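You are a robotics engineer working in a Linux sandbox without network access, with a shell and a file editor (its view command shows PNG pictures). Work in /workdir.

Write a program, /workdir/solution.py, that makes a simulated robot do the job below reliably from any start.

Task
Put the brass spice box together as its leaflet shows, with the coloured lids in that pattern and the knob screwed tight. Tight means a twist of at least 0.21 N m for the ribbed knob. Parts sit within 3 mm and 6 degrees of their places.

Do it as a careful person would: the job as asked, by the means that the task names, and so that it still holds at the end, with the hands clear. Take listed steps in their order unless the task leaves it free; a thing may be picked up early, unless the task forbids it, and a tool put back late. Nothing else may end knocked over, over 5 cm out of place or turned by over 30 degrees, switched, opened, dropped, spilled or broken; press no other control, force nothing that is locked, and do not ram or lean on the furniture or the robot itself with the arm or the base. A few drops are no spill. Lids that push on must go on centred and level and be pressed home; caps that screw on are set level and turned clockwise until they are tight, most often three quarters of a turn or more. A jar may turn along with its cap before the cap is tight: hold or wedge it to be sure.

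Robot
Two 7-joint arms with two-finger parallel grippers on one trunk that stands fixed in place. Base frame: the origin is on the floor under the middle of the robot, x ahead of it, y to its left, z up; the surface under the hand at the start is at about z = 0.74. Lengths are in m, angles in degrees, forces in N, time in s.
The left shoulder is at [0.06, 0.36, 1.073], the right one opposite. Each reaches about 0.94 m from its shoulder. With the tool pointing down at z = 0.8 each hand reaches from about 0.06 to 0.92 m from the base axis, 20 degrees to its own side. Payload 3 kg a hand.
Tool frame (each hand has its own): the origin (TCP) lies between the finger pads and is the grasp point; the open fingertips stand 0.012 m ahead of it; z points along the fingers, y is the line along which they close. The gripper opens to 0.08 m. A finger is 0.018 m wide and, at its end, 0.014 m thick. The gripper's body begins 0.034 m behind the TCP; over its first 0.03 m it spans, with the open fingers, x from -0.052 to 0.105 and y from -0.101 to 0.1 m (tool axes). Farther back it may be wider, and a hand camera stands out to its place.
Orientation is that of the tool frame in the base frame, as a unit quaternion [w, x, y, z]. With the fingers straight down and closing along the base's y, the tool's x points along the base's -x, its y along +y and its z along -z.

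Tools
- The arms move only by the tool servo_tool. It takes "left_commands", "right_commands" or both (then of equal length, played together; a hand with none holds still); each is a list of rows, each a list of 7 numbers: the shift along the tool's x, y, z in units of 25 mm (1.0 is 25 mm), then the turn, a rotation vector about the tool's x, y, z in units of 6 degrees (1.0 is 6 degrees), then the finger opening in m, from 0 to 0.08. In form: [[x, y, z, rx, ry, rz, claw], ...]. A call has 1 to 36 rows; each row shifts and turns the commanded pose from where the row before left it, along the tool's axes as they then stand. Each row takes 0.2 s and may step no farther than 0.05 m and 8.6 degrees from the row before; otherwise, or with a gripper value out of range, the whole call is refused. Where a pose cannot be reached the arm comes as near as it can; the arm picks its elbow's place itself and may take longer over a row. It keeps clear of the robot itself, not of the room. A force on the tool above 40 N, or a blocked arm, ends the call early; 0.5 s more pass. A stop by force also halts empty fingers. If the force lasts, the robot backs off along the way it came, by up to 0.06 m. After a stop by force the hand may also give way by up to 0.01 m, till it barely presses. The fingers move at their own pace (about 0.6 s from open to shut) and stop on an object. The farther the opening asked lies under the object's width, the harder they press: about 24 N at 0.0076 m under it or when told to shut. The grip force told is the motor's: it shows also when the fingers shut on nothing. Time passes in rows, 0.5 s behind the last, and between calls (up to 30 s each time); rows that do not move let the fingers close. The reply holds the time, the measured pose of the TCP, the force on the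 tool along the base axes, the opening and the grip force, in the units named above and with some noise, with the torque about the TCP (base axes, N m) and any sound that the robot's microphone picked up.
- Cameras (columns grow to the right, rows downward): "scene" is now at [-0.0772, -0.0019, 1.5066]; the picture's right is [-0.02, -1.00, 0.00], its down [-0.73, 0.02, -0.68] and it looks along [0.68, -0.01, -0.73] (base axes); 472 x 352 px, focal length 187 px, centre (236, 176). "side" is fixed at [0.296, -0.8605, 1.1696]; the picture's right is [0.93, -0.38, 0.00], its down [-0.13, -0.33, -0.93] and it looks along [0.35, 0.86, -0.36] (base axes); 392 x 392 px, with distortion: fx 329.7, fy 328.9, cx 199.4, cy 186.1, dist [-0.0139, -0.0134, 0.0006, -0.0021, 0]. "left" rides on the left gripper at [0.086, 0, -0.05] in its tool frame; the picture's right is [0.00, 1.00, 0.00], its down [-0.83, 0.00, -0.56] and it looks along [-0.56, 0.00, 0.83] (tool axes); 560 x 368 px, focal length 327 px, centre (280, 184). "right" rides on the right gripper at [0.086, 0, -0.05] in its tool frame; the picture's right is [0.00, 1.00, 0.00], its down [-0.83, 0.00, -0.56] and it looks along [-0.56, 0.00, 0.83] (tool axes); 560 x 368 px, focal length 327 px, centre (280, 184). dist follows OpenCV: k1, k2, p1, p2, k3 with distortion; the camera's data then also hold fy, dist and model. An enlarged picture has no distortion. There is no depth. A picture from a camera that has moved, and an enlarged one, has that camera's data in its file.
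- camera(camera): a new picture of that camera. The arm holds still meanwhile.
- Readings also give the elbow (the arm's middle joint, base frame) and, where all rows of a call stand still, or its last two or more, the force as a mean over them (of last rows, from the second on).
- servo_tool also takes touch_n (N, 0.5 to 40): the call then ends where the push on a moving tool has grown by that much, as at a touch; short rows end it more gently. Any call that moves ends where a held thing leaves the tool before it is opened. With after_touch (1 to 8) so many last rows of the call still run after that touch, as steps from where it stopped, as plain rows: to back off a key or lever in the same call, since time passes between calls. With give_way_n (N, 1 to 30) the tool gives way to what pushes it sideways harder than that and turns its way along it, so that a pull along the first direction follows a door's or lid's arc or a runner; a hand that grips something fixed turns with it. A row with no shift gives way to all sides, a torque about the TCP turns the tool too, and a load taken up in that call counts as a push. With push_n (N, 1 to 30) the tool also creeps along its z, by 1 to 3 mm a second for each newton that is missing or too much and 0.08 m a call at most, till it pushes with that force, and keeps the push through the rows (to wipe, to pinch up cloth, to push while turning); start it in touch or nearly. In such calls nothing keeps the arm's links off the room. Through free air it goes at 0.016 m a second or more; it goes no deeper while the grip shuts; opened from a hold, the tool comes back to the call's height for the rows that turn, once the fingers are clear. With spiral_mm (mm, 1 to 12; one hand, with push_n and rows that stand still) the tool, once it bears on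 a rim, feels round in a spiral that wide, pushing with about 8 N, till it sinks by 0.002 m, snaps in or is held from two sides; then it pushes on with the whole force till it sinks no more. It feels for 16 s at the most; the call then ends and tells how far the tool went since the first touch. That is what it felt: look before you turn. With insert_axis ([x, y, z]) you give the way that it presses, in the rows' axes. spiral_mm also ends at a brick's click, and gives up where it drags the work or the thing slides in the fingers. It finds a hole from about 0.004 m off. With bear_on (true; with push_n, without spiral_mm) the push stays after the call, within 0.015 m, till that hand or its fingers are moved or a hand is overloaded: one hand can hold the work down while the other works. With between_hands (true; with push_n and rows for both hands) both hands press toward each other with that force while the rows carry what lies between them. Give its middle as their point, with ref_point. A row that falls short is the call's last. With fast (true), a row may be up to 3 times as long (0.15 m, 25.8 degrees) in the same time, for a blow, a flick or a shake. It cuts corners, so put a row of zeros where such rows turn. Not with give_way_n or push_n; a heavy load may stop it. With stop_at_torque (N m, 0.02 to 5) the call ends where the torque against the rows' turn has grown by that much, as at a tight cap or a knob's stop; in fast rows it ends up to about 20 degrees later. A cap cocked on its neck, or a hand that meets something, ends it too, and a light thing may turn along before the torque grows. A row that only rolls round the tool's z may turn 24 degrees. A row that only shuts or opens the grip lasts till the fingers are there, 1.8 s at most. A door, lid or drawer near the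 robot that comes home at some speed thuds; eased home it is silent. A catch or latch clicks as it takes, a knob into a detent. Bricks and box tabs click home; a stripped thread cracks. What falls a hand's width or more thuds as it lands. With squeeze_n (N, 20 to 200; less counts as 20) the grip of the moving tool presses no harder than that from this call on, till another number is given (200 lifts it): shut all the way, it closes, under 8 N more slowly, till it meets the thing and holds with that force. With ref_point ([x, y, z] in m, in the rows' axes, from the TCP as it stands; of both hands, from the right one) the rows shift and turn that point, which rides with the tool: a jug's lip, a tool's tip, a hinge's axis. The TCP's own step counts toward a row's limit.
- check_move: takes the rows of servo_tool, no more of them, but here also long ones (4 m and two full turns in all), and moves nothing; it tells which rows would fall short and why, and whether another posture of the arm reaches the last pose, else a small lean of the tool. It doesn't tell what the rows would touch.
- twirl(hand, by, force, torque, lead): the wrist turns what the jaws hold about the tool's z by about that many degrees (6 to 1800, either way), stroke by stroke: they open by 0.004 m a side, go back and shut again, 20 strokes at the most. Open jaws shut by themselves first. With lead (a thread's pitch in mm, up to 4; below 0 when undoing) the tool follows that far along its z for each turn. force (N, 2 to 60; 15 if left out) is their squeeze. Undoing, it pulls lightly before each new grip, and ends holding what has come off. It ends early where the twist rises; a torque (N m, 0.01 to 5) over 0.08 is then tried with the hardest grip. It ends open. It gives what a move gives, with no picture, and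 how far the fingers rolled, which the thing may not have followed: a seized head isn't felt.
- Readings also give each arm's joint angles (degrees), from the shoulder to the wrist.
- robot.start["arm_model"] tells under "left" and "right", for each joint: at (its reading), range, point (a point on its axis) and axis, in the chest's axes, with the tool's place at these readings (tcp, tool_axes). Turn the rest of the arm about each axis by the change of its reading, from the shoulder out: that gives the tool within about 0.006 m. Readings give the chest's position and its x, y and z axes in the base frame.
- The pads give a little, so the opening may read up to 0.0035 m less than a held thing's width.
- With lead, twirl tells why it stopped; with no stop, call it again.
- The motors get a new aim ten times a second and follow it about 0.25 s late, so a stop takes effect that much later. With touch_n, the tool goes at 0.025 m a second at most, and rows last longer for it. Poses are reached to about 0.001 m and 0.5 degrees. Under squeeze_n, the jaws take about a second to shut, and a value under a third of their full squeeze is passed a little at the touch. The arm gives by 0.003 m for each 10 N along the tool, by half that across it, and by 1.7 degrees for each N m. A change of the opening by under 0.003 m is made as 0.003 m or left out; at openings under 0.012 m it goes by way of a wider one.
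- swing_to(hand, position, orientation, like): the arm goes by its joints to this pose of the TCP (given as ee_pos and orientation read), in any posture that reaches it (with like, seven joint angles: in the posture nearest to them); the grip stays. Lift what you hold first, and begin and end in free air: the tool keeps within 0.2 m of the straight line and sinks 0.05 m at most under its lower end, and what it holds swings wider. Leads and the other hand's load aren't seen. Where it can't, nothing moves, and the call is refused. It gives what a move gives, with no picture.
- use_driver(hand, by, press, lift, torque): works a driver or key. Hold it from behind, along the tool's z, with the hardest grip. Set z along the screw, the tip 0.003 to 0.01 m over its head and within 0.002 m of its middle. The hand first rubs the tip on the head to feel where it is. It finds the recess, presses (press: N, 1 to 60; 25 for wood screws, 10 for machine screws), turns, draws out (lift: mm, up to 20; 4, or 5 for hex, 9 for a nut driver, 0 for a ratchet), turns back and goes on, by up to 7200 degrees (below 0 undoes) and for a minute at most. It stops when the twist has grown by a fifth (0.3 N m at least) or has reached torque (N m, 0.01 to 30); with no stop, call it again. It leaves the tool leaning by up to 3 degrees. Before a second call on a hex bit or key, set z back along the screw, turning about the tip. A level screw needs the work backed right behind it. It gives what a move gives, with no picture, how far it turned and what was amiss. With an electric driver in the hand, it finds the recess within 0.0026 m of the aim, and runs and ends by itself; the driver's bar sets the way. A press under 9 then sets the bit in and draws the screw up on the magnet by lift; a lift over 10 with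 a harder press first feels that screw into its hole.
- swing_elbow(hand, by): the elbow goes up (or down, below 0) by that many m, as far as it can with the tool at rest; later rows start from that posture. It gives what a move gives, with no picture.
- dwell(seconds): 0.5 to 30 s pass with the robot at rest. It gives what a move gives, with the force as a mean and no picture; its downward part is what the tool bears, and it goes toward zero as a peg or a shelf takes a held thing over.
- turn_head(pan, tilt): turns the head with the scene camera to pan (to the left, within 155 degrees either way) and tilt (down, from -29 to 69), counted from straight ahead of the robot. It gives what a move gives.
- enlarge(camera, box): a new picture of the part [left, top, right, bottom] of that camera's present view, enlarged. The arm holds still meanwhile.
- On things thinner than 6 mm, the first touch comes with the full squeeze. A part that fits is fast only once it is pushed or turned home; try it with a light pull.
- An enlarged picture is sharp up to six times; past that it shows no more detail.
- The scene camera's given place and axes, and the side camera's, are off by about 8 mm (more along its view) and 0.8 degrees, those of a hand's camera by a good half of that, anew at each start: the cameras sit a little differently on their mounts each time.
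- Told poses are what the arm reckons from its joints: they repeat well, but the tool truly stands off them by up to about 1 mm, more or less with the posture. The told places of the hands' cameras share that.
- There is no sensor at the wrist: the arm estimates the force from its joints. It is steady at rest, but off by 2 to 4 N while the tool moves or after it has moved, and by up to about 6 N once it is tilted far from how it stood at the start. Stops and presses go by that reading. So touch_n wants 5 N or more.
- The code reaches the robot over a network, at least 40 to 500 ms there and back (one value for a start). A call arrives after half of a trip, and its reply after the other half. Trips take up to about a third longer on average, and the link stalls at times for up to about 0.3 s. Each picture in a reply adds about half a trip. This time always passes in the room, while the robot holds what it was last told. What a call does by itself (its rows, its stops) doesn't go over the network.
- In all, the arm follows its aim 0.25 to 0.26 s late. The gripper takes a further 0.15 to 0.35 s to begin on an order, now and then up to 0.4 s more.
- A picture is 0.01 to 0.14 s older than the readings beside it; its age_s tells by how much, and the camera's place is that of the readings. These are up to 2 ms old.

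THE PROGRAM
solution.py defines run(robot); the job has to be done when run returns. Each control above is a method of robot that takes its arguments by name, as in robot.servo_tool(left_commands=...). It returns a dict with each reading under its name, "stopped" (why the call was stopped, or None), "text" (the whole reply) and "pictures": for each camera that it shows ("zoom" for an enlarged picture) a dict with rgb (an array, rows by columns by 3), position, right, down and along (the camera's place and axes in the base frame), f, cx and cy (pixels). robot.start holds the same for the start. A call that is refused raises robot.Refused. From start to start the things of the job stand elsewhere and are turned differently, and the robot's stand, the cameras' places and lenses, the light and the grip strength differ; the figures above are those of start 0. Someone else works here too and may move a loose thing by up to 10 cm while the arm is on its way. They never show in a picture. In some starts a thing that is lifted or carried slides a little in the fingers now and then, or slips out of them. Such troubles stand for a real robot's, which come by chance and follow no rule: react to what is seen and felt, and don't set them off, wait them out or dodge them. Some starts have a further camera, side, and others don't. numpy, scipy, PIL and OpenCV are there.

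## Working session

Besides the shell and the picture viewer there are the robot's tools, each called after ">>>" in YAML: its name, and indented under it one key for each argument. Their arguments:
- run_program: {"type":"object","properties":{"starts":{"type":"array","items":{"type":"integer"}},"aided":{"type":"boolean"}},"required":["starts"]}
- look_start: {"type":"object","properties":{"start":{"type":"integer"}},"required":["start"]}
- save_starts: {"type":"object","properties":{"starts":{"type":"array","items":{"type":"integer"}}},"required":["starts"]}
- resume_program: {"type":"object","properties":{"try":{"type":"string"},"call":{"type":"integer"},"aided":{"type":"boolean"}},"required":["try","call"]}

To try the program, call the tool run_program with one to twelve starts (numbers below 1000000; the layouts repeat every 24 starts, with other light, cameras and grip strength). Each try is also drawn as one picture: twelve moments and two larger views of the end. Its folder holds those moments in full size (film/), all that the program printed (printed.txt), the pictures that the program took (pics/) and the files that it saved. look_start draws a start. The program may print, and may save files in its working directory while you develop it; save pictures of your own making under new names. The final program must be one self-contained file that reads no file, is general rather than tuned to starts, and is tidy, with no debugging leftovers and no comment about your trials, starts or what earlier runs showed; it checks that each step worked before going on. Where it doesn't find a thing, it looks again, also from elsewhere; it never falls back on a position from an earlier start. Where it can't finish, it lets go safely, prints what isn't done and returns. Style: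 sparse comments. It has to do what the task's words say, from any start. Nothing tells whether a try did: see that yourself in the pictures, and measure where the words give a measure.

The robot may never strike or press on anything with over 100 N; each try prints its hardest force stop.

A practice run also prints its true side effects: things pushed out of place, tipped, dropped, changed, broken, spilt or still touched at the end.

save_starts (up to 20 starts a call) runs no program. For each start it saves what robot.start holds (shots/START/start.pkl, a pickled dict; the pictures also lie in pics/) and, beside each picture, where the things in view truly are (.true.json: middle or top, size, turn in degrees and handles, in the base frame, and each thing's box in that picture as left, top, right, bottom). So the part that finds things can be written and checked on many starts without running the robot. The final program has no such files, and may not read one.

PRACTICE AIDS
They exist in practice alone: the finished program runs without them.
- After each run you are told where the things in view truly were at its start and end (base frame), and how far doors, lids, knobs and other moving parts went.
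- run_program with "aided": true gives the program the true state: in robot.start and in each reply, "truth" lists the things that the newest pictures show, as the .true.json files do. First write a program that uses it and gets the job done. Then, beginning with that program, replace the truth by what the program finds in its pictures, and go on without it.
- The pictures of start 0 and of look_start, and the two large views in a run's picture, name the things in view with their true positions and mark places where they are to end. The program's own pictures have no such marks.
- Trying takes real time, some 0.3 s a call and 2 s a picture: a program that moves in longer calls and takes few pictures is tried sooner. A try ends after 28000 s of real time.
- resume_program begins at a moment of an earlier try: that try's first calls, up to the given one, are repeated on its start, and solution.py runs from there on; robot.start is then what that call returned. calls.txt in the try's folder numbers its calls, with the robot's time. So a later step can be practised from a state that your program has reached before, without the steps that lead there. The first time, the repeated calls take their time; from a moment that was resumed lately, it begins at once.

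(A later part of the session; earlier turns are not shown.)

```bash
cd /workdir; ls; wc -l dev/src/*.py solution.py; cat dev/src/00_head.py dev/src/10_picture.py dev/src/20_fit.py
```

```text
dev
pics
runs
shots
solution.py
start0
view
   223 dev/src/00_head.py
    93 dev/src/10_picture.py
   194 dev/src/20_fit.py
   163 dev/src/30_find.py
   111 dev/src/35_fallen.py
    47 dev/src/40_calibrate.py
    63 dev/src/45_clear.py
   203 dev/src/50_arm.py
   158 dev/src/60_bench.py
   185 dev/src/65_plan.py
   405 dev/src/70_job.py
  1920 solution.py
  3765 total
"""Assembles the brass spice box after its leaflet."""
import itertools
from collections import Counter
from contextlib import suppress
from dataclasses import dataclass, replace
from functools import cached_property

import cv2
import numpy as np
from scipy.ndimage import minimum_filter1d
from scipy.optimize import least_squares
from scipy.spatial.transform import Rotation

TABLE = 0.74
WORKSPACE = ((0.22, -0.58), (1.02, 0.58))
FINGERTIP = 0.012
DOWN = np.diag([-1.0, 1.0, -1.0])

SEAT_PITCH = 0.056
SEAT_TOP = 0.011
TIN_FLOOR = 0.004
TIN_SHOULDER = 0.022
LID_PLUG = 0.0055
GLASS_TOP = 0.0386
BOSS_TOP = 0.051
STUD_TOP = 0.068


@dataclass(frozen=True)
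class Shape:
    """A turned part. Its profile is (radius, height), edges (radius, height, arc), walls (radius, foot, top)."""
    profile: tuple
    edges: tuple = ()
    walls: tuple = ()
    grip_width: float = 0.0
    grip_height: float = 0.0

    @cached_property
    def radius(self):
        return max(radius for radius, _ in self.profile)

    @property
    def height(self):
        return self.profile[-1][1]

    @property
    def waist(self):
        return np.mean([height for radius, height in self.profile if radius == self.radius])

    def depth(self, height, lean):
        """How far the part hangs below a point of its axis when it leans."""
        cos, sin = unit(lean)
        return max(radius * abs(sin) + (height - z) * cos for radius, z in self.profile)


STUD = ((0.011, GLASS_TOP), (0.011, BOSS_TOP), (0.0046, BOSS_TOP), (0.0046, STUD_TOP))
SHAPES = {
    "tin": Shape(((0.097, 0.0), (0.097, 0.031)),
                 ((0.089, 0.031, "all"), (0.091, 0.031, "all"), (0.0925, 0.0285, "all"), (0.0965, 0.0235, "all"),
                  (0.0965, 0.001, "near"), (0.089, TIN_FLOOR, "far"))),
    "seat": Shape(((0.0245, 0.0), (0.0245, SEAT_TOP)),
                  ((0.023, SEAT_TOP, "near"), (0.0216, 0.0096, "far"), (0.0245, SEAT_TOP, "all"),
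                   (0.0216, TIN_FLOOR, "far"), (0.0245, TIN_FLOOR, "near"))),
    "cup": Shape(((0.021, 0.0), (0.021, 0.034)),
                 ((0.021, 0.034, "all"), (0.0186, 0.034, "all"), (0.021, 0.0008, "near")),
                 ((0.021, 0.002, 0.032),), 0.042, 0.021),
    "lid": Shape(((0.018, 0.0), (0.018, 0.0055), (0.021, 0.0055), (0.021, 0.0088), (0.0063, 0.0098), (0.0063, 0.020)),
                 ((0.0209, 0.0088, "far"), (0.0207, 0.0058, "near"), (0.0059, 0.0197, "far"), (0.0059, 0.010, "near"),
                  (0.0176, 0.0002, "under")), ((0.0063, 0.012, 0.018),), 0.0125, 0.012),
    "cover": Shape(((0.0975, 0.0), (0.0975, GLASS_TOP), *STUD),
                   ((0.0852, GLASS_TOP, "all"), (0.094, GLASS_TOP, "all"), (0.0968, 0.0015, "near"),
                    (0.0966, 0.032, "near"), (0.011, BOSS_TOP, "all"), (0.011, GLASS_TOP, "near")),
                   ((0.011, 0.041, 0.050),), 0.022, 0.0405),
    "stud": Shape(STUD, ((0.011, BOSS_TOP, "all"), (0.011, GLASS_TOP, "near"), (0.003, STUD_TOP, "far")),
                  ((0.011, 0.041, 0.050), (0.0038, 0.053, 0.066))),
    "washer": Shape(((0.0166, 0.0), (0.0166, 0.007)),
                    ((0.0166, 0.0063, "all"), (0.0166, 0.0, "near"), (0.0045, 0.007, "all"), (0.0045, 0.0, "under")),
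                    (), 0.033, 0.002),
    "knob": Shape(((0.009, 0.0), (0.009, 0.010), (0.012, 0.010), (0.0155, 0.016), (0.0155, 0.023), (0.012, 0.028)),
                  ((0.012, 0.028, "all"), (0.009, 0.0, "near"), (0.012, 0.010, "under")),
                  ((0.0153, 0.016, 0.023), (0.0089, 0.001, 0.008)), 0.031, 0.011),
    "post": Shape(((0.009, 0.0), (0.009, 0.008))),
}
SHAPES["rim"] = SHAPES["tin"]
SHAPES["band"] = Shape(SHAPES["cup"].profile, tuple((0.021, z / 1000, "front") for z in range(19, 30)))
LID_COLOURS = ("white", "red", "green", "blue")


def unit(angle):
    a = np.radians(angle)
    return np.stack([np.cos(a), np.sin(a)], -1)


def heading(vector):
    return np.degrees(np.arctan2(vector[1], vector[0]))


def wrap(angle, period=360):
    return (angle + period / 2) % period - period / 2


def gap(a, b):
    return float(np.hypot(a[0] - b[0], a[1] - b[1]))


def ramp(value, low, high):
    return np.clip((value - low) / (high - low), 0, 1)


def pose(position, yaw=0.0, lean=(0.0, 0.0)):
    """Position, yaw, and the lean of the downward axis toward x and y (degrees)."""
    return np.array([*position, yaw, *lean], float)


def turn_of(p):
    lean = Rotation.from_rotvec([p[5], -p[4], 0], degrees=True)
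    return (lean * Rotation.from_euler("z", p[3], degrees=True)).as_matrix()


def tool_axes(p):
    return turn_of(p) @ DOWN


def pose_from(position, turn, near_yaw):
    down = -turn[:, 2]
    sideways = np.hypot(down[0], down[1])
    lean = down[:2] / max(sideways, 1e-9) * np.degrees(np.arctan2(sideways, -down[2]))
    yaw = heading((turn_of(pose(position, 0, lean)).T @ turn)[:, 0])
    return pose(position, near_yaw + wrap(yaw - near_yaw), lean)


def placed(points, p):
    return p[:3] + points @ turn_of(p).T


def shifted(p, shift):
    return p + np.r_[shift, np.zeros(6 - len(shift))]


def raised(p, height):
    return shifted(p, (0, 0, height))


def backed(p, distance):
    return shifted(p, -distance * tool_axes(p)[:, 2])


def turned(p, angle):
    return shifted(p, (0, 0, 0, angle))


def ring(radius, height, count=24):
    return np.c_[radius * unit(np.arange(count) * 360 / count), np.full(count, height)]


def box_corners(xs, ys, zs):
    return np.stack(np.meshgrid(xs, ys, zs, indexing="ij"), -1).reshape(-1, 3).astype(float)


@dataclass(eq=False)
class Part:
    """A part of the kit; its pose is that of the middle of its foot."""
    kind: str
    colour: str
    pose: np.ndarray
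    score: float = 0.0
    contents: tuple = ()
    odd_width: float = 0.0

    @property
    def shape(self):
        return SHAPES[self.kind]

    @property
    def grip_width(self):
        return self.odd_width or self.shape.grip_width

    @property
    def xy(self):
        return self.pose[:2]

    @property
    def lean(self):
        return np.hypot(*self.pose[4:])

    def on_axis(self, height):
        return placed(np.array([0, 0, height]), self.pose)

    @property
    def middle(self):
        return self.on_axis(self.shape.height / 2)

    @property
    def lowest(self):
        return self.pose[2] - self.shape.depth(0, self.lean)

    def leaning(self, yaw):
        """The lean in the upright plane with this heading."""
        down = tool_axes(self.pose)[:, 2]
        return heading((-down[2], down[:2] @ unit(yaw)))

    def __str__(self):
        return self.kind if self.colour == "brass" else f"{self.colour} {self.kind}"

    def moved(self, new_pose):
        return replace(self, pose=np.array(new_pose, float))

    def at(self, xy):
        return self.moved([*xy, *self.pose[2:]])

    def holding(self, inner):
        """A part given in this one's frame, as it stands in the base frame."""
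        return inner.moved(pose(placed(inner.pose[:3], self.pose), self.pose[3]))

    def outermost(self):
        """The ring that stands out when looking at the tin: its own rim or its cover."""
        covers = [self.holding(inner) for inner in self.contents if inner.kind == "cover"]
        return covers[0] if covers else Part("rim", "brass", self.pose)


SEATS = np.vstack([[0, 0], SEAT_PITCH * unit(np.arange(6) * 60)])


class Picture:
    """A hand camera's picture, with the camera's mounting error taken out."""

    def __init__(self, shot, tool, opening, mount, tint):
        self.rgb = cv2.GaussianBlur(shot["rgb"].astype(np.float32), (0, 0), 0.6)
        self.f, self.centre = shot["f"], np.array([shot["cx"], shot["cy"]])
        self.told_eye = np.array(shot["position"])
        self.told_axes = np.column_stack([shot["right"], shot["down"], shot["along"]])
        self.tool, self.opening = tool, opening
        self.set_mount(mount)
        self.tint = tint or self.colour_cast()
        self.colours = self.classify(self.tint)

    def set_mount(self, mount):
        self.eye, self.axes = self.mounted(mount)
        self.clear = self.mask_fingers(margin=0.002 if mount.any() else 0.007)

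    def mounted(self, mount):
        return (self.told_eye + self.told_axes @ mount[:3],
                self.told_axes @ Rotation.from_rotvec(mount[3:]).as_matrix())

    def project(self, points, mount=None):
        eye, axes = (self.eye, self.axes) if mount is None else self.mounted(mount)
        local = (points - eye) @ axes
        return self.centre + self.f * local[..., :2] / np.maximum(local[..., 2:], 1e-3)

    def rays(self, pixels):
        flat = (np.asarray(pixels, float) - self.centre) / self.f
        return np.concatenate([flat, np.ones_like(flat[..., :1])], -1) @ self.axes.T

    def on_level(self, pixels, z):
        rays = self.rays(pixels)
        return self.eye + rays * (z - self.eye[2]) / np.minimum(rays[..., 2:], -1e-3)

    def sample(self, image, pixels):
        count = pixels.size // 2
        block = np.zeros((count // 512 + 1, 512, 2), np.float32)
        block.reshape(-1, 2)[:count] = pixels.reshape(-1, 2) - 0.5
        values = cv2.remap(image, block, None, cv2.INTER_LINEAR, borderMode=cv2.BORDER_CONSTANT)
        return values.reshape(-1, *image.shape[2:])[:count].reshape(pixels.shape[:-1] + image.shape[2:])

    def shows(self, points):
        return self.sample(self.clear, self.project(points)) > 0.99

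    def mask_fingers(self, margin):
        clear = np.ones(self.rgb.shape[:2], np.float32)
        inner = self.opening / 2 - margin
        blocks = ((0.009, 0.014, (-0.007, FINGERTIP + margin)), (0.011, 0.027, (-0.034, -0.022)))
        for side in (-1, 1):
            tip, root = (box_corners((-x - margin, x + margin), (side * inner, side * (inner + y + 2 * margin)), zs)
                         for x, y, zs in blocks)
            for corners in (tip, np.vstack([tip[::2], root])):
                pixels = self.project(self.tool[:3] + corners @ tool_axes(self.tool).T)
                cv2.fillConvexPoly(clear, cv2.convexHull(np.round(pixels).astype(np.int32)), 0)
        clear[:3] = clear[-3:] = clear[:, :3] = clear[:, -3:] = 0
        return clear

    def blank(self, corners):
        """Takes what lies behind a convex body out of the picture."""
        if ((corners - self.eye) @ self.axes[:, 2]).min() > 0.01:
            cv2.fillConvexPoly(self.clear, cv2.convexHull(np.round(self.project(corners)).astype(np.int32)), 0)

    def chroma(self):
        logs = np.log(self.rgb + 4)
        return logs[..., 0] - logs[..., 1], logs[..., 2] - logs[..., 1]

    def colour_cast(self):
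        """From the table and mats that fill a wide view."""
        red, blue = self.chroma()
        green = np.median(red + blue) / 2
        warm = np.clip(np.median(red - blue) / 2 - 0.2, -0.05, 0.05)
        return green + warm, green - warm

    def classify(self, tint):
        red, blue = (c - t for c, t in zip(self.chroma(), tint))
        light = self.rgb.mean(2)
        usual = np.median(light)
        pale = ramp(np.hypot(red - 0.08, blue + 0.10), 0.27, 0.17)
        orange = ramp(red + 0.25 * blue, 0.26, 0.36) * ramp(-blue - 0.45 * red, 0.15, 0.35)
        brass = ramp(-blue - 0.7 * red, 0.16, 0.30) * ramp(red, -0.15, -0.03) * ramp(-blue, 0.25, 0.40) * (1 - orange)
        colours = {
            "brass": np.maximum(brass, 0.8 * ramp(self.rgb[..., :2].min(2), 215, 240)),
            "orange": orange,
            "red": ramp(red + 0.6 * blue, 0.33, 0.50) * ramp(blue + 0.5 * red, 0.0, 0.1),
            "green": ramp(-red, 0.05, 0.25) * ramp(-blue, 0.05, 0.2),
            "blue": ramp(blue, 0.08, 0.25) * ramp(blue - red, 0.35, 0.55),
            "white": pale * ramp(light / usual, 1.15, 1.4),
            "navy": ramp(blue, -0.09, -0.01),
        }
        colours["any"] = np.max([colours[name] for name in ("brass", "orange", "red", "green", "blue")], 0)
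        return {name: value.astype(np.float32) for name, value in colours.items()}


def outline(shape, eye):
    """Points and tangents of a shape's edges as seen from eye, all in the shape's own frame."""
    points, tangents = [], []
    for radius, height, arc in shape.edges:
        circle = ring(radius, height, int(np.clip(radius * 2400, 24, 120)))
        normals = circle * [1, 1, 0] / radius
        sight = eye - circle
        facing = (normals * sight).sum(1) / np.linalg.norm(sight, axis=1)
        everywhere = np.ones(len(circle), bool)
        from_above = {"all": everywhere, "near": facing > 0.03, "far": facing < -0.03, "under": ~everywhere}
        from_below = {"all": everywhere, "near": everywhere, "far": facing > 0.03, "under": everywhere}
        keep = facing > 0.35 if arc == "front" else (from_above if eye[2] > height else from_below)[arc]
        points.append(circle[keep])
        tangents.append(np.cross([0, 0, 1], normals[keep]))
    reach = np.hypot(eye[0], eye[1])
    for radius, foot, top in shape.walls:
        if reach > 0.3 * abs(eye[2]) + radius:
            heights = np.linspace(foot, top, max(4, int((top - foot) / 0.002)))
            for side in (-1, 1):
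                xy = radius * unit(heading(eye) + side * np.degrees(np.arccos(radius / reach)))
                points.append(np.array([[*xy, z] for z in heights]))
                tangents.append(np.tile([0.0, 0.0, 1.0], (len(heights), 1)))
    return np.vstack(points), np.vstack(tangents)


def sight_at(points, eye, z):
    return points[:, :2] + (eye - points)[:, :2] * ((z - points[:, 2]) / (eye[2] - points[:, 2]))[:, None]


def hidden_by(points, eye, xy, radius, foot, top):
    """Whether an upright cylinder stands between the points and the eye."""
    low = sight_at(points, eye, np.maximum(points[:, 2], foot))
    run = sight_at(points, eye, min(top, eye[2])) - low
    along = np.clip(((xy - low) * run).sum(1) / np.maximum((run ** 2).sum(1), 1e-12), 0, 1)
    return (points[:, 2] < top - 0.001) & (np.linalg.norm(low + along[:, None] * run - xy, axis=1) < radius)


def cylinders_of(part):
    x, y, z = part.pose[:3]
    if part.kind in ("tin", "post"):
        return []
    if part.kind == "lid":
        return [((x, y), 0.022, z, z + 0.010), ((x, y), 0.0075, z, z + 0.021)]
    if part.kind == "cover":
        return [((x, y), 0.012, z + GLASS_TOP, z + BOSS_TOP), ((x, y), 0.005, z + BOSS_TOP, z + STUD_TOP)]
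    return [((x, y), part.shape.radius + 0.001, z, z + part.shape.height)]


def hides_itself(part, points, eye):
    """Whether a solid part hides points of its own, all in the part's frame."""
    if part.kind in ("tin", "rim", "cover"):
        return np.zeros(len(points), bool)
    rays = (eye - points) / np.linalg.norm(eye - points, axis=1, keepdims=True)
    x, y, z = np.moveaxis(points + np.arange(0.003, 0.03, 0.0015)[:, None, None] * rays, -1, 0)
    radii, heights = np.transpose(part.shape.profile)
    return (np.hypot(x, y) < np.interp(z, heights, radii, left=0, right=0) - 0.0002).any(0)


def visible_outline(picture, part, others):
    eye = (picture.eye - part.pose[:3]) @ turn_of(part.pose)
    points, tangents = outline(part.shape, eye)
    if part.kind == "tin":
        for offset in np.c_[SEATS, np.zeros(7)]:
            seat, along = outline(SHAPES["seat"], eye - offset)
            seat += offset
            keep = np.linalg.norm(sight_at(seat, eye, part.shape.height), axis=1) < 0.087
            points, tangents = np.vstack([points, seat[keep]]), np.vstack([tangents, along[keep]])
    world = placed(points, part.pose)
    keep = picture.shows(world) & ~hides_itself(part, points, eye)
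    contents = [part.holding(inner) for inner in part.contents]
    for cylinder in [c for other in (*others, *contents) for c in cylinders_of(other)]:
        keep &= ~hidden_by(world, picture.eye, *cylinder)
    points, tangents = points[keep], tangents[keep]
    for inner, standing in zip(part.contents, contents):
        more, along = visible_outline(picture, standing, [*others, *(c for c in contents if c is not standing)])
        points, tangents = np.vstack([points, more + inner.pose[:3]]), np.vstack([tangents, along])
    return points, tangents


def image_normals(picture, points, tangents, p):
    pixels = picture.project(placed(points, p))
    along = picture.project(placed(points + 1e-4 * tangents, p)) - pixels
    return pixels, along[:, ::-1] * [1, -1] / np.linalg.norm(along, axis=1, keepdims=True)


def edge_strength(picture, pixels, normals):
    step = picture.sample(picture.rgb, pixels + 0.7 * normals) - picture.sample(picture.rgb, pixels - 0.7 * normals)
    return np.linalg.norm(step, axis=-1)


def pixels_per_metre(picture, part):
    return picture.f / max((part.middle - picture.eye) @ picture.axes[:, 2], 0.03)


def slide(picture, part, others, span, shifts=None):
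    """Shifts a part over a grid to where its edges lie best on the picture's."""
    points, tangents = visible_outline(picture, part, others)
    if len(points) < 12:
        return part
    if shifts is None:
        step = max(0.8 / pixels_per_metre(picture, part), span / 12)
        line = np.arange(-round(span / step), round(span / step) + 1) * step
        shifts = box_corners(line, line, [0.0])
    _, normals = image_normals(picture, points, tangents, part.pose)
    strength = edge_strength(picture, picture.project(placed(points, part.pose) + shifts[:, None]), normals)
    best = shifts[np.argmax((strength / (strength + 25)).mean(1))]
    return part.moved(shifted(part.pose, best))


@dataclass
class Match:
    """Model points paired with the picture's edges."""
    picture: Picture
    points: np.ndarray
    pixels: np.ndarray
    normals: np.ndarray
    weights: np.ndarray

    def misses(self, p, mount=None):
        return ((self.picture.project(placed(self.points, p), mount) - self.pixels) * self.normals).sum(1)


def match_edges(picture, part, others, window):
    points, tangents = visible_outline(picture, part, others)
    if len(points) < 12:
        return None
    pixels, normals = image_normals(picture, points, tangents, part.pose)
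    offsets = np.arange(-window, window + 0.01, 0.25)
    strength = edge_strength(picture, pixels[:, None] + offsets[:, None] * normals[:, None], normals[:, None])
    peaks = (strength[:, 1:-1] >= strength[:, :-2]) & (strength[:, 1:-1] > strength[:, 2:])
    merit = peaks * np.sqrt(strength[:, 1:-1]) * np.exp(-(offsets[1:-1] / window) ** 2)
    best = merit.argmax(1) + 1
    peak = strength[np.arange(len(best)), best] * (merit.max(1) > 0)
    return Match(picture, points, pixels + offsets[best, None] * normals, normals, ramp(peak, 3, 20))


XY, XYZ, XYZ_YAW, FREE = (0, 1), (0, 1, 2), (0, 1, 2, 3), (0, 1, 2, 4, 5)
POSE_UNITS = np.array([0.001, 0.001, 0.001, 1.0, 1.0, 1.0])


def refine_jointly(pictures, part, others, free):
    """Fits the part to the pictures' edges; its score becomes the share of its outline that is borne out."""
    def changed(change):
        p = part.pose.copy()
        p[list(free)] += change * POSE_UNITS[list(free)]
        return p

    def misses(change):
        return np.concatenate([match.weights * match.misses(changed(change)) for match in matches] + [0.2 * change])

    scale = pixels_per_metre(pictures[0], part)
    for window in (max(2.5, 0.0012 * scale), max(2.0, 0.0007 * scale), max(1.5, 0.0005 * scale)):
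        matches = [match for picture in pictures if (match := match_edges(picture, part, others, window))]
        if not matches:
            return replace(part, score=0.0)
        fit = least_squares(misses, np.zeros(len(free)), loss="cauchy", f_scale=window / 4, max_nfev=12)
        part = part.moved(changed(fit.x))
    tolerance = max(0.8, 0.0003 * scale)
    borne = np.concatenate([match.weights * (np.abs(match.misses(part.pose)) < tolerance) for match in matches])
    return replace(part, score=float(borne.mean()) * len(matches) / len(pictures))


def refine(picture, part, others=(), free=XY):
    return refine_jointly([picture], part, others, free)


def locate(picture, part, others, span):
    """The height is fitted too, as the arm's reckoning of it is off by a few millimetres at long reach."""
    free = XYZ_YAW if part.kind == "tin" else XYZ
    return refine(picture, refine(picture, slide(picture, part, others, span), others, free), others, free)


def turn_tin(picture, tin):
    """Finds the tin by its rim, and then which way its seats lie."""
    def merit(candidate):
        points, tangents = visible_outline(picture, candidate, ())
        if len(points) < 12:
            return 0
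        strength = edge_strength(picture, *image_normals(picture, points, tangents, candidate.pose))
        return np.mean(strength / (strength + 25))

    tin = tin.at(locate(picture, tin.outermost(), (), 0.018).xy)
    turns = np.arange(-180, 180, 2) if tin.contents else np.arange(-30, 30, 1.5)
    return max((tin.moved(turned(tin.pose, turn)) for turn in turns), key=merit)


def fit_held(picture, part):
    """Fits a part between the fingers, where it may have slid along the pads or swung about the line of closing."""
    line = np.linspace(-0.009, 0.009, 19)
    shifts = box_corners(line, (-0.001, 0.0, 0.001), line) @ tool_axes(picture.tool).T
    trials = [refine(picture, refine(picture, start, (), XYZ), (), FREE) for start in (part, slide(picture, part, (), 0, shifts))]
    return trials[trials[1].score > trials[0].score + 0.05]
```

```bash
cd /workdir; cat dev/src/70_job.py
```

```text
SURVEY_VIEWS = (((0.64, 0.2, 1.1), -5), ((0.45, 0.2, 1.08), -25), ((0.62, 0.45, 1.1), -5))
SURVEY_SHIFTS = ((0, 0), (-0.05, -0.09), (0.01, 0.07), (-0.09, 0.03))
THREAD_PITCH, THREAD_LENGTH = 0.00125, 0.009
TIGHT_TWIST, STOP_TWIST = 0.21, 0.42
MISHAP_LIMIT, PICK_LIMIT = 25, 70


class Job:
    def __init__(self, robot):
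        readings = dict(robot.start)
        self.arms = [Arm(robot, side, readings) for side in ("right", "left")]
        self.bench = Bench()
        self.planner = Planner(self.bench, self.arms)
        self.surveys = self.picks = 0
        self.calibrated = self.tight = False
        self.goal, self.shunned = None, []

    def other(self, arm):
        return self.arms[arm is self.arms[0]]

    def nearest(self, xy):
        return sorted(self.arms, key=lambda arm: gap(arm.shoulder, xy))

    def mishaps_at(self, goal):
        return sum(np.linalg.norm((goal - other) / POSE_UNITS) < 35 for other in self.shunned)

    def travel(self, arm, goals, before=lambda goal: (goal,)):
        """Heads for the first goal in reach. Of the poses that lead up to it, the hand stops at the first."""
        for goal in sorted(itertools.islice(goals, 40 if self.shunned else 8), key=self.mishaps_at)[:8]:
            first, *rest = before(goal)
            for via in itertools.islice(self.planner.routes(arm, first), 5):
                if arm.can_pass([*via, *rest]):
                    self.goal = goal
                    arm.go(*via)
                    return goal
        return None

    def visit(self, arm, goals, before=lambda goal: (goal,)):
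        goal = self.travel(arm, goals, before)
        if goal is None:
            raise Mishap(f"the {arm.side} hand finds no clear way")
        return goal

    def park(self, arm):
        if arm.miss(arm.parking) > 0.02 and self.travel(arm, [arm.parking]) is None:
            self.visit(arm, [raised(arm.pose, arm.parking[2] - arm.pose[2])])
            arm.swing_home()

    def survey(self):
        shift = SURVEY_SHIFTS[self.surveys % len(SURVEY_SHIFTS)]
        self.surveys += 1
        views = {}
        for arm in self.arms:
            self.park(self.other(arm))
            arm.set_claw(0.0)
            views[arm] = []
            for (x, y, z), lean in SURVEY_VIEWS:
                self.visit(arm, [pose((x + shift[0], arm.sign * (y + shift[1]), z), 0, (lean, 0))])
                views[arm].append(arm.look())
        pictures = [picture for arm in self.arms for picture in views[arm]]
        if self.calibrated:
            self.bench.follow_tin(pictures)
        else:
            self.bench.read_leaflet(pictures)
            self.bench.find_tin(pictures)
            for arm in reversed(self.arms):
                self.calibrate(arm, views[arm])
            self.bench.read_leaflet(pictures)
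            self.calibrated = True
        self.bench.take_stock(pictures)

    def calibrate(self, arm, survey):
        """Looks at the tin from four sides, to learn its pose and how the hand's camera is mounted."""
        self.park(self.other(arm))
        tin, pictures = self.bench.tin, []
        for turn, z, back, side in ((90, 0.92, 0.04, -0.07), (0, 0.86, 0, 0), (-90, 0.92, 0.04, 0.07), (-180, 0.86, 0, 0)):
            yaw = arm.bearing(tin.pose) + arm.sign * turn
            reach = tin.xy - back * unit(yaw) + side * arm.sign * unit(yaw + 90) - arm.shoulder[:2]
            x, y = arm.shoulder[:2] + reach * min(1, 0.68 / np.linalg.norm(reach))
            self.visit(arm, [pose((min(x, 0.64), y, z), yaw + arm.sign * ease) for ease in (0, -0.15 * turn)])
            pictures.append(arm.look())
        mount, tin = calibrate([*pictures, survey[1]], tin)
        if tin.score < 0.45:
            raise Mishap("the views of the tin do not agree")
        arm.mount = mount
        self.bench.tin = tin.moved(pose(tin.pose[:3], -90 + wrap(tin.pose[3] + 90, 60)))
        for picture in survey:
            picture.set_mount(mount)

    def recognise(self, picture, part, span):
        others = self.bench.things(part)
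        seen = locate(picture, part, others, span)
        colours = likeness(picture, part.kind, part.colour, seen.pose[None, :3])[0]
        alright = seen.score > 0.45 and colours > (0.25 if part.kind == "cover" else 0.45)
        if not alright or is_reversed([picture], seen, others, 0.01):
            self.bench.mistaken.append(part)
            raise Mishap(f"the {part} is not where it was seen")
        return seen

    def pick(self, plan):
        arm = plan.arm
        self.park(self.other(arm))
        arm.set_claw(wide_opening(plan.part, plan.across))
        grasp = self.travel(arm, plan.grasps, approach)
        if grasp is not None:
            self.take(arm, plan.part, grasp)
        return grasp is not None

    def take(self, arm, part, grasp):
        """From above the part, closes in on it, grips it and lifts it."""
        near = part.shape.height - part.shape.grip_height + 0.008
        for span in (0.01, 0.003):
            shift = (self.recognise(arm.look(), part, span).pose - part.pose)[:3]
            grasp, part.pose = shifted(grasp, shift), shifted(part.pose, shift)
            arm.settle(backed(grasp, near))
        if arm.feel(grasp) > 0.003:
            raise Mishap(f"the fingers met something beside the {part}")
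        arm.close_on(part)
        picture = arm.look()
        self.bench.loose = [other for other in self.bench.loose if other is not part]
        closing = tool_axes(picture.tool)[:2, 1]
        centred = part.at(part.xy + closing * ((picture.tool[:2] - part.xy) @ closing))
        seen = locate(picture, centred, (), 0.003)
        arm.grip = Grip(seen if seen.score > 0.5 else centred, picture.tool)
        arm.grip.remember(picture)
        arm.go(raised(arm.pose, LIFT), step=0.02)

    def set_down(self, arm, receivers):
        """Stands the held part on a free spot, or else puts it back."""
        grip, bench = arm.grip, self.bench
        spots = self.planner.free_spots(arm, grip, arm.pose, receivers)
        tool = self.travel(arm, spots, lambda p: (raised(p, LIFT), p, backed(p, HOVER)))
        if tool is None:
            self.let_go(arm, self.visit(arm, [arm.gripped_at], lambda p: (raised(p, LIFT),)))
            raise Mishap(f"there is no room to put the {grip.part} down")
        foot = grip.part_at(tool).pose[:3]
        grip.follow(arm.look())
        self.let_go(arm, grip.tool_for(foot, tool[3]))
        bench.loose.append(grip.part.moved(pose(foot)))
        bench.mistaken = [other for other in bench.mistaken if gap(other.xy, foot) > 0.03]

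    def let_go(self, arm, tool):
        if arm.feel(raised(tool, -0.002)) > 0.014:
            raise Mishap(f"something is in the way of the {arm.grip.part}")
        arm.set_claw(min(arm.gripped_from, wide_opening(arm.grip.part)))
        arm.go(backed(tool, HOVER), step=0.02)

    def aim(self, picture, step, held):
        """Where the held part's foot has to go, measured on what it is to rest on."""
        bench = self.bench
        tin = locate(picture, bench.tin, [*bench.loose, held], 0.005)
        if tin.score < 0.3:
            raise Mishap("the tin is not where it was seen")
        bench.place_tin(tin)
        place = tin.holding(step)
        if step.kind in ("cup", "cover"):
            return place.pose[:3]
        kind = "cup" if step.kind == "lid" else "cover"
        below = next(inner for inner in tin.contents if inner.kind == kind and gap(inner.xy, step.xy) < 0.01)
        others, seen = [*bench.things(below), held], tin.holding(below)
        if kind == "cover":
            seen = replace(locate(picture, seen, others, 0.003), kind="stud")
        seen = refine(picture, refine(picture, slide(picture, seen, others, 0.002), others), others)
        if seen.score < 0.3:
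            bench.strike_off([below] * (kind == "cup"))
            raise Mishap(f"the {below} is not where it was put")
        return seen.pose[:3] + [0, 0, step.pose[2] - below.pose[2] + THREAD_LENGTH * (step.kind == "knob")]

    def insert(self, arm, step):
        """Lowers the held part into its place, and returns the tool's pose there."""
        grip = arm.grip
        tool = self.visit(arm, self.planner.fittings(arm, step, grip), lambda p: (raised(p, LIFT), p))
        for attempt in range(4):
            picture = arm.look()
            grip.follow(picture)
            tool = grip.tool_for(self.aim(picture, step, grip.part_at(picture.tool)), tool[3])
            arm.settle(raised(tool, 0.021))
            arm.feel(raised(tool, -0.003))
            home = tool[2] + (0.0006 + 0.0005 * attempt if step.kind == "knob" else 0.003)
            if attempt and arm.pose[2] > home:
                arm.press_down(6, 3, spiral_mm=3)
            if arm.pose[2] < home:
                return tool
            arm.go(raised(tool, LIFT), step=0.02)
        raise Mishap(f"the {step} does not go into its place")

    def fit(self, arm, step):
        for _ in range(3):
            tool = self.insert(arm, step)
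            place = step.moved(pose(arm.grip.part_at(tool).pose[:3]))
            if step.kind == "knob":
                start = arm.pose
                for _ in range(3):
                    self.stroke(arm, step, start, 23)
                place.pose[2] -= 1.5 * THREAD_PITCH
            arm.set_claw(wide_opening(step) if step.kind == "knob" else release_opening(step))
            arm.go(raised(arm.pose, HOVER), step=0.02)
            if self.sits(arm.look(), place):
                self.bench.tin.contents += (step,)
                return
            self.take(arm, place, tool)
        raise Mishap(f"the {step} does not stay in its place")

    def sits(self, picture, place, but=None):
        seen = locate(picture, place, self.bench.things(but), 0.005)
        coloured = place.colour == "brass" or likeness(picture, place.kind, place.colour, seen.pose[None, :3])[0] > 0.45
        return coloured and seen.score > 0.35 and gap(seen.xy, place.xy) < 0.003 and seen.pose[2] < place.pose[2] + 0.003

    def inspect_lids(self):
        """Makes sure that all lids still sit on their cups before they are covered."""
        bench = self.bench
        pictures = self.look_around(self.nearest(bench.tin.xy)[0], bench.tin.on_axis(0.04), 0.17)
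        tins = [locate(picture, bench.tin, (), 0.005) for picture in pictures]
        views = [(picture, tin) for picture, tin in zip(pictures, tins) if tin.score > 0.3]
        if not views:
            raise Mishap("the tin is not where it was seen")
        astray = [step for step in bench.tin.contents
                  if step.kind == "lid" and not any(self.sits(picture, tin.holding(step), step) for picture, tin in views)]
        bench.strike_off(astray)
        if astray:
            raise Mishap(f"the {astray[0]} has come off its cup")

    def hold_cover(self, arm):
        """Lays the shut fingers on the cover's rim from the arm's own side, and keeps pressing."""
        def pressing(angle):
            tip = [*(self.bench.tin.xy + 0.086 * unit(angle)), TABLE + TIN_SHOULDER + GLASS_TOP + 0.009]
            return backed(pose(tip, angle, -78 * unit(angle)), FINGERTIP)

        arm.set_claw(0.0)
        poses = [pressing(arm.sign * angle) for angle in (90, 110, 70, 130)]
        poses = ranked(poses, self.bench.room(HAND_BODY, poses), 0.01, [0.01 * abs(abs(p[3]) - 90) for p in poses])
        press = self.visit(arm, poses, lambda p: (raised(backed(p, 0.08), 0.04), raised(p, 0.012)))
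        arm.go(raised(press, 0.012), step=0.02)
        if not 0.008 < arm.feel(raised(press, -0.015), 8) < 0.022:
            raise Mishap("the hand did not find the cover's rim")
        arm.press_down(12, 8, bear_on=True)

    def stroke(self, arm, knob, start, pace):
        """Turns the knob by half a turn, and tells whether it bore a firm twist."""
        arm.close_on(knob, squeeze_n=30)
        stopped = arm.twist(STROKE, pace, THREAD_PITCH * STROKE / 360, stop_at_torque=STOP_TWIST)
        loaded = arm.read("wrist_torque")[2]
        arm.set_claw(wide_opening(knob))
        released = abs(loaded - arm.read("wrist_torque")[2])
        arm.twist(arm.pose[3] - start[3], 23)
        arm.settle(start)
        return "torque" in (stopped or "") or released > TIGHT_TWIST

    def tighten(self):
        bench, knob = self.bench, self.bench.steps[-1]
        arm = min(self.arms, key=lambda arm: arm.miss(bench.tin.pose) if arm.slack(bench.tin.holding(knob).pose) > 0.02 else 9)
        self.park(self.other(arm))
        arm.set_claw(wide_opening(knob))
        grip = Grip(knob, raised(grasp_pose(knob, 0), 0.002))
        start = self.visit(arm, self.planner.fittings(arm, knob, grip), lambda p: (raised(p, HOVER), p))
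        self.hold_cover(self.other(arm))
        start = grip.tool_for(self.knob_place(arm.look()).pose[:3], start[3])
        arm.settle(raised(start, 0.025))
        if arm.feel(start) > 0.003:
            raise Mishap("the fingers met something beside the knob")
        firm = 0
        for stroke in range(22):
            firm += self.stroke(arm, knob, start, 23 if stroke < 7 else 9)
            if firm == 3:
                break
        else:
            raise Mishap("the knob does not get tight")
        arm.go(raised(start, HOVER), step=0.02)
        picture = arm.look()
        if not self.sits(picture, self.knob_place(picture), knob):
            raise Mishap("the knob does not sit on its washer")
        self.tight = True

    def knob_place(self, picture):
        """Where the knob belongs when it is screwed home, measured on the cover."""
        bench = self.bench
        cover, _, knob = bench.steps[-3:]
        bench.place_tin(locate(picture, bench.tin, (), 0.005))
        seen = locate(picture, bench.tin.holding(cover), bench.things(cover), 0.002)
        if seen.score < 0.3:
            raise Mishap("the cover is not where it was put")
        return knob.moved(raised(seen.pose, knob.pose[2] - cover.pose[2]))

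    def look_around(self, arm, spot, distance):
        """Pictures of a spot from three sides."""
        self.park(self.other(arm))
        arm.set_claw(0.0)
        pictures, outward, tilts = [], arm.bearing(spot), np.array([0, 15, 30, 45])
        for turn in (60, -45, -150):
            poses = [pose(spot, outward + arm.sign * turn, tilt * unit(outward)) for tilt in tilts]
            poses = [shifted(p, tool_axes(p) @ [distance / 2 - 0.055, 0, -distance]) for p in poses]
            rooms = self.bench.room(arm.points(), poses) * [arm.reaches(p) for p in poses]
            if self.travel(arm, ranked(poses, rooms, 0.01, 0.1 * tilts)) is not None:
                pictures.append(arm.look())
        return pictures

    def retrieve(self, missing):
        """Searches for a part that was not seen standing, and tells whether it had to be moved."""
        bench = self.bench
        for spots in bench.hiding_places(missing):
            centre = spots.mean(0) + [0, 0, 0.012]
            arms = self.nearest(centre)
            distance = 0.3 if missing.kind == "cover" else 0.085 + np.ptp(spots[:, 0]) / 2
            pictures = self.look_around(arms[0], centre, distance)
            part = find_fallen(pictures, missing, spots, bench.known()) if pictures else missing
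            if part.score > 0.5 + min(3 * bench.off_ground(part.middle), 0.15):
                part = part.moved(raised(part.pose, max(spots[:, 2].min() - part.lowest, 0)))
                if bench.claim(part):
                    return False
                if self.stand_up(part, arms):
                    return True
        bench.reconsider()
        return False

    def stand_up(self, part, arms):
        for (width, centre, endwise), margin, arm in itertools.product(holds_on(part), (0.015, 0.006), arms):
            grasps = self.planner.rightings(arm, part, centre, endwise, width + margin)
            if grasps:
                self.park(self.other(arm))
                arm.set_claw(width + margin)
                grasp = self.travel(arm, grasps, approach)
                if grasp is not None:
                    self.take_fallen(arm, replace(part, odd_width=width), grasp)
                    self.set_down(arm, self.arms)
                    return True
        return False

    def take_fallen(self, arm, part, grasp):
        """Lifts a fallen part. Its grip is reckoned as if the part stood once the hand has turned it."""
        seen = locate(arm.look(), part, self.bench.known(), 0.005)
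        if seen.score < 0.3:
            raise Mishap(f"the fallen {part} has moved")
        grasp = shifted(grasp, (seen.pose - part.pose)[:3])
        arm.settle(backed(grasp, 0.035))
        if arm.feel(grasp) > 0.004:
            raise Mishap(f"the fingers met something beside the fallen {part}")
        arm.close_on(part)
        part, tool = righted(seen, arm.pose)
        lowest = min(part.lowest, tool[2] - drop(np.hypot(*tool[4:])), underside(tool) - 0.007)
        arm.grip = Grip(part.moved(pose([*part.middle[:2], lowest])), tool)
        arm.go(raised(arm.pose, LIFT), step=0.02)

    def advance(self):
        step = self.bench.todo[0]
        self.picks += 1
        if step.kind == "cover":
            self.inspect_lids()
        for plan in self.planner.plans(step):
            if plan.grasps and self.pick(plan):
                return self.set_down(plan.arm, plan.receivers) if plan.receivers else self.fit(plan.arm, step)
        raise Mishap(f"no {step} can be taken")

    def withdraw(self):
        """Puts down what is held and takes both hands up and away."""
        for arm in self.arms:
            if arm.miss(arm.parking) < 0.02:
                continue
            if arm.grip:
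                arm.move(raised(arm.pose, 0.02), step=0.02)
                self.set_down(arm, self.arms)
            elif arm.claw == 0 and arm.read("opening") > 0.002:
                arm.set_claw(min(arm.read("opening") + 0.008, 0.08))
            if arm.pose[2] < TABLE + 0.2:
                arm.move(raised(arm.pose, 0.04), step=0.02)
            self.park(arm)

    def work(self):
        for _ in range(MISHAP_LIMIT):
            try:
                self.withdraw()
                self.survey()
                if any(self.retrieve(part) for part in self.bench.missing):
                    continue
                while self.bench.todo and self.picks < PICK_LIMIT:
                    self.advance()
                if not self.bench.todo:
                    self.tighten()
                return
            except Mishap as mishap:
                print(f"Looking again, as {mishap}.")
                self.shunned += [self.goal] * (self.goal is not None)

    def finish(self):
        for _ in range(2):
            with suppress(Mishap):
                self.withdraw()
        for arm in self.arms:
            if arm.grip:
                with suppress(Mishap):
                    arm.feel(raised(arm.pose, TABLE - arm.grip.part_at(arm.pose).pose[2]))
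                    arm.set_claw(release_opening(arm.grip.part))
                    arm.go(raised(arm.pose, HOVER), step=0.02)
        if self.tight:
            print("The spice box is put together and its knob is tight.")
        else:
            left = ", ".join(map(str, self.bench.todo)) if self.calibrated else "all parts"
            print(f"Not done: {'fitting ' + left + '; ' if left else ''}tightening the knob.")


def run(robot):
    job = Job(robot)
    try:
        job.work()
    finally:
        job.finish()
```

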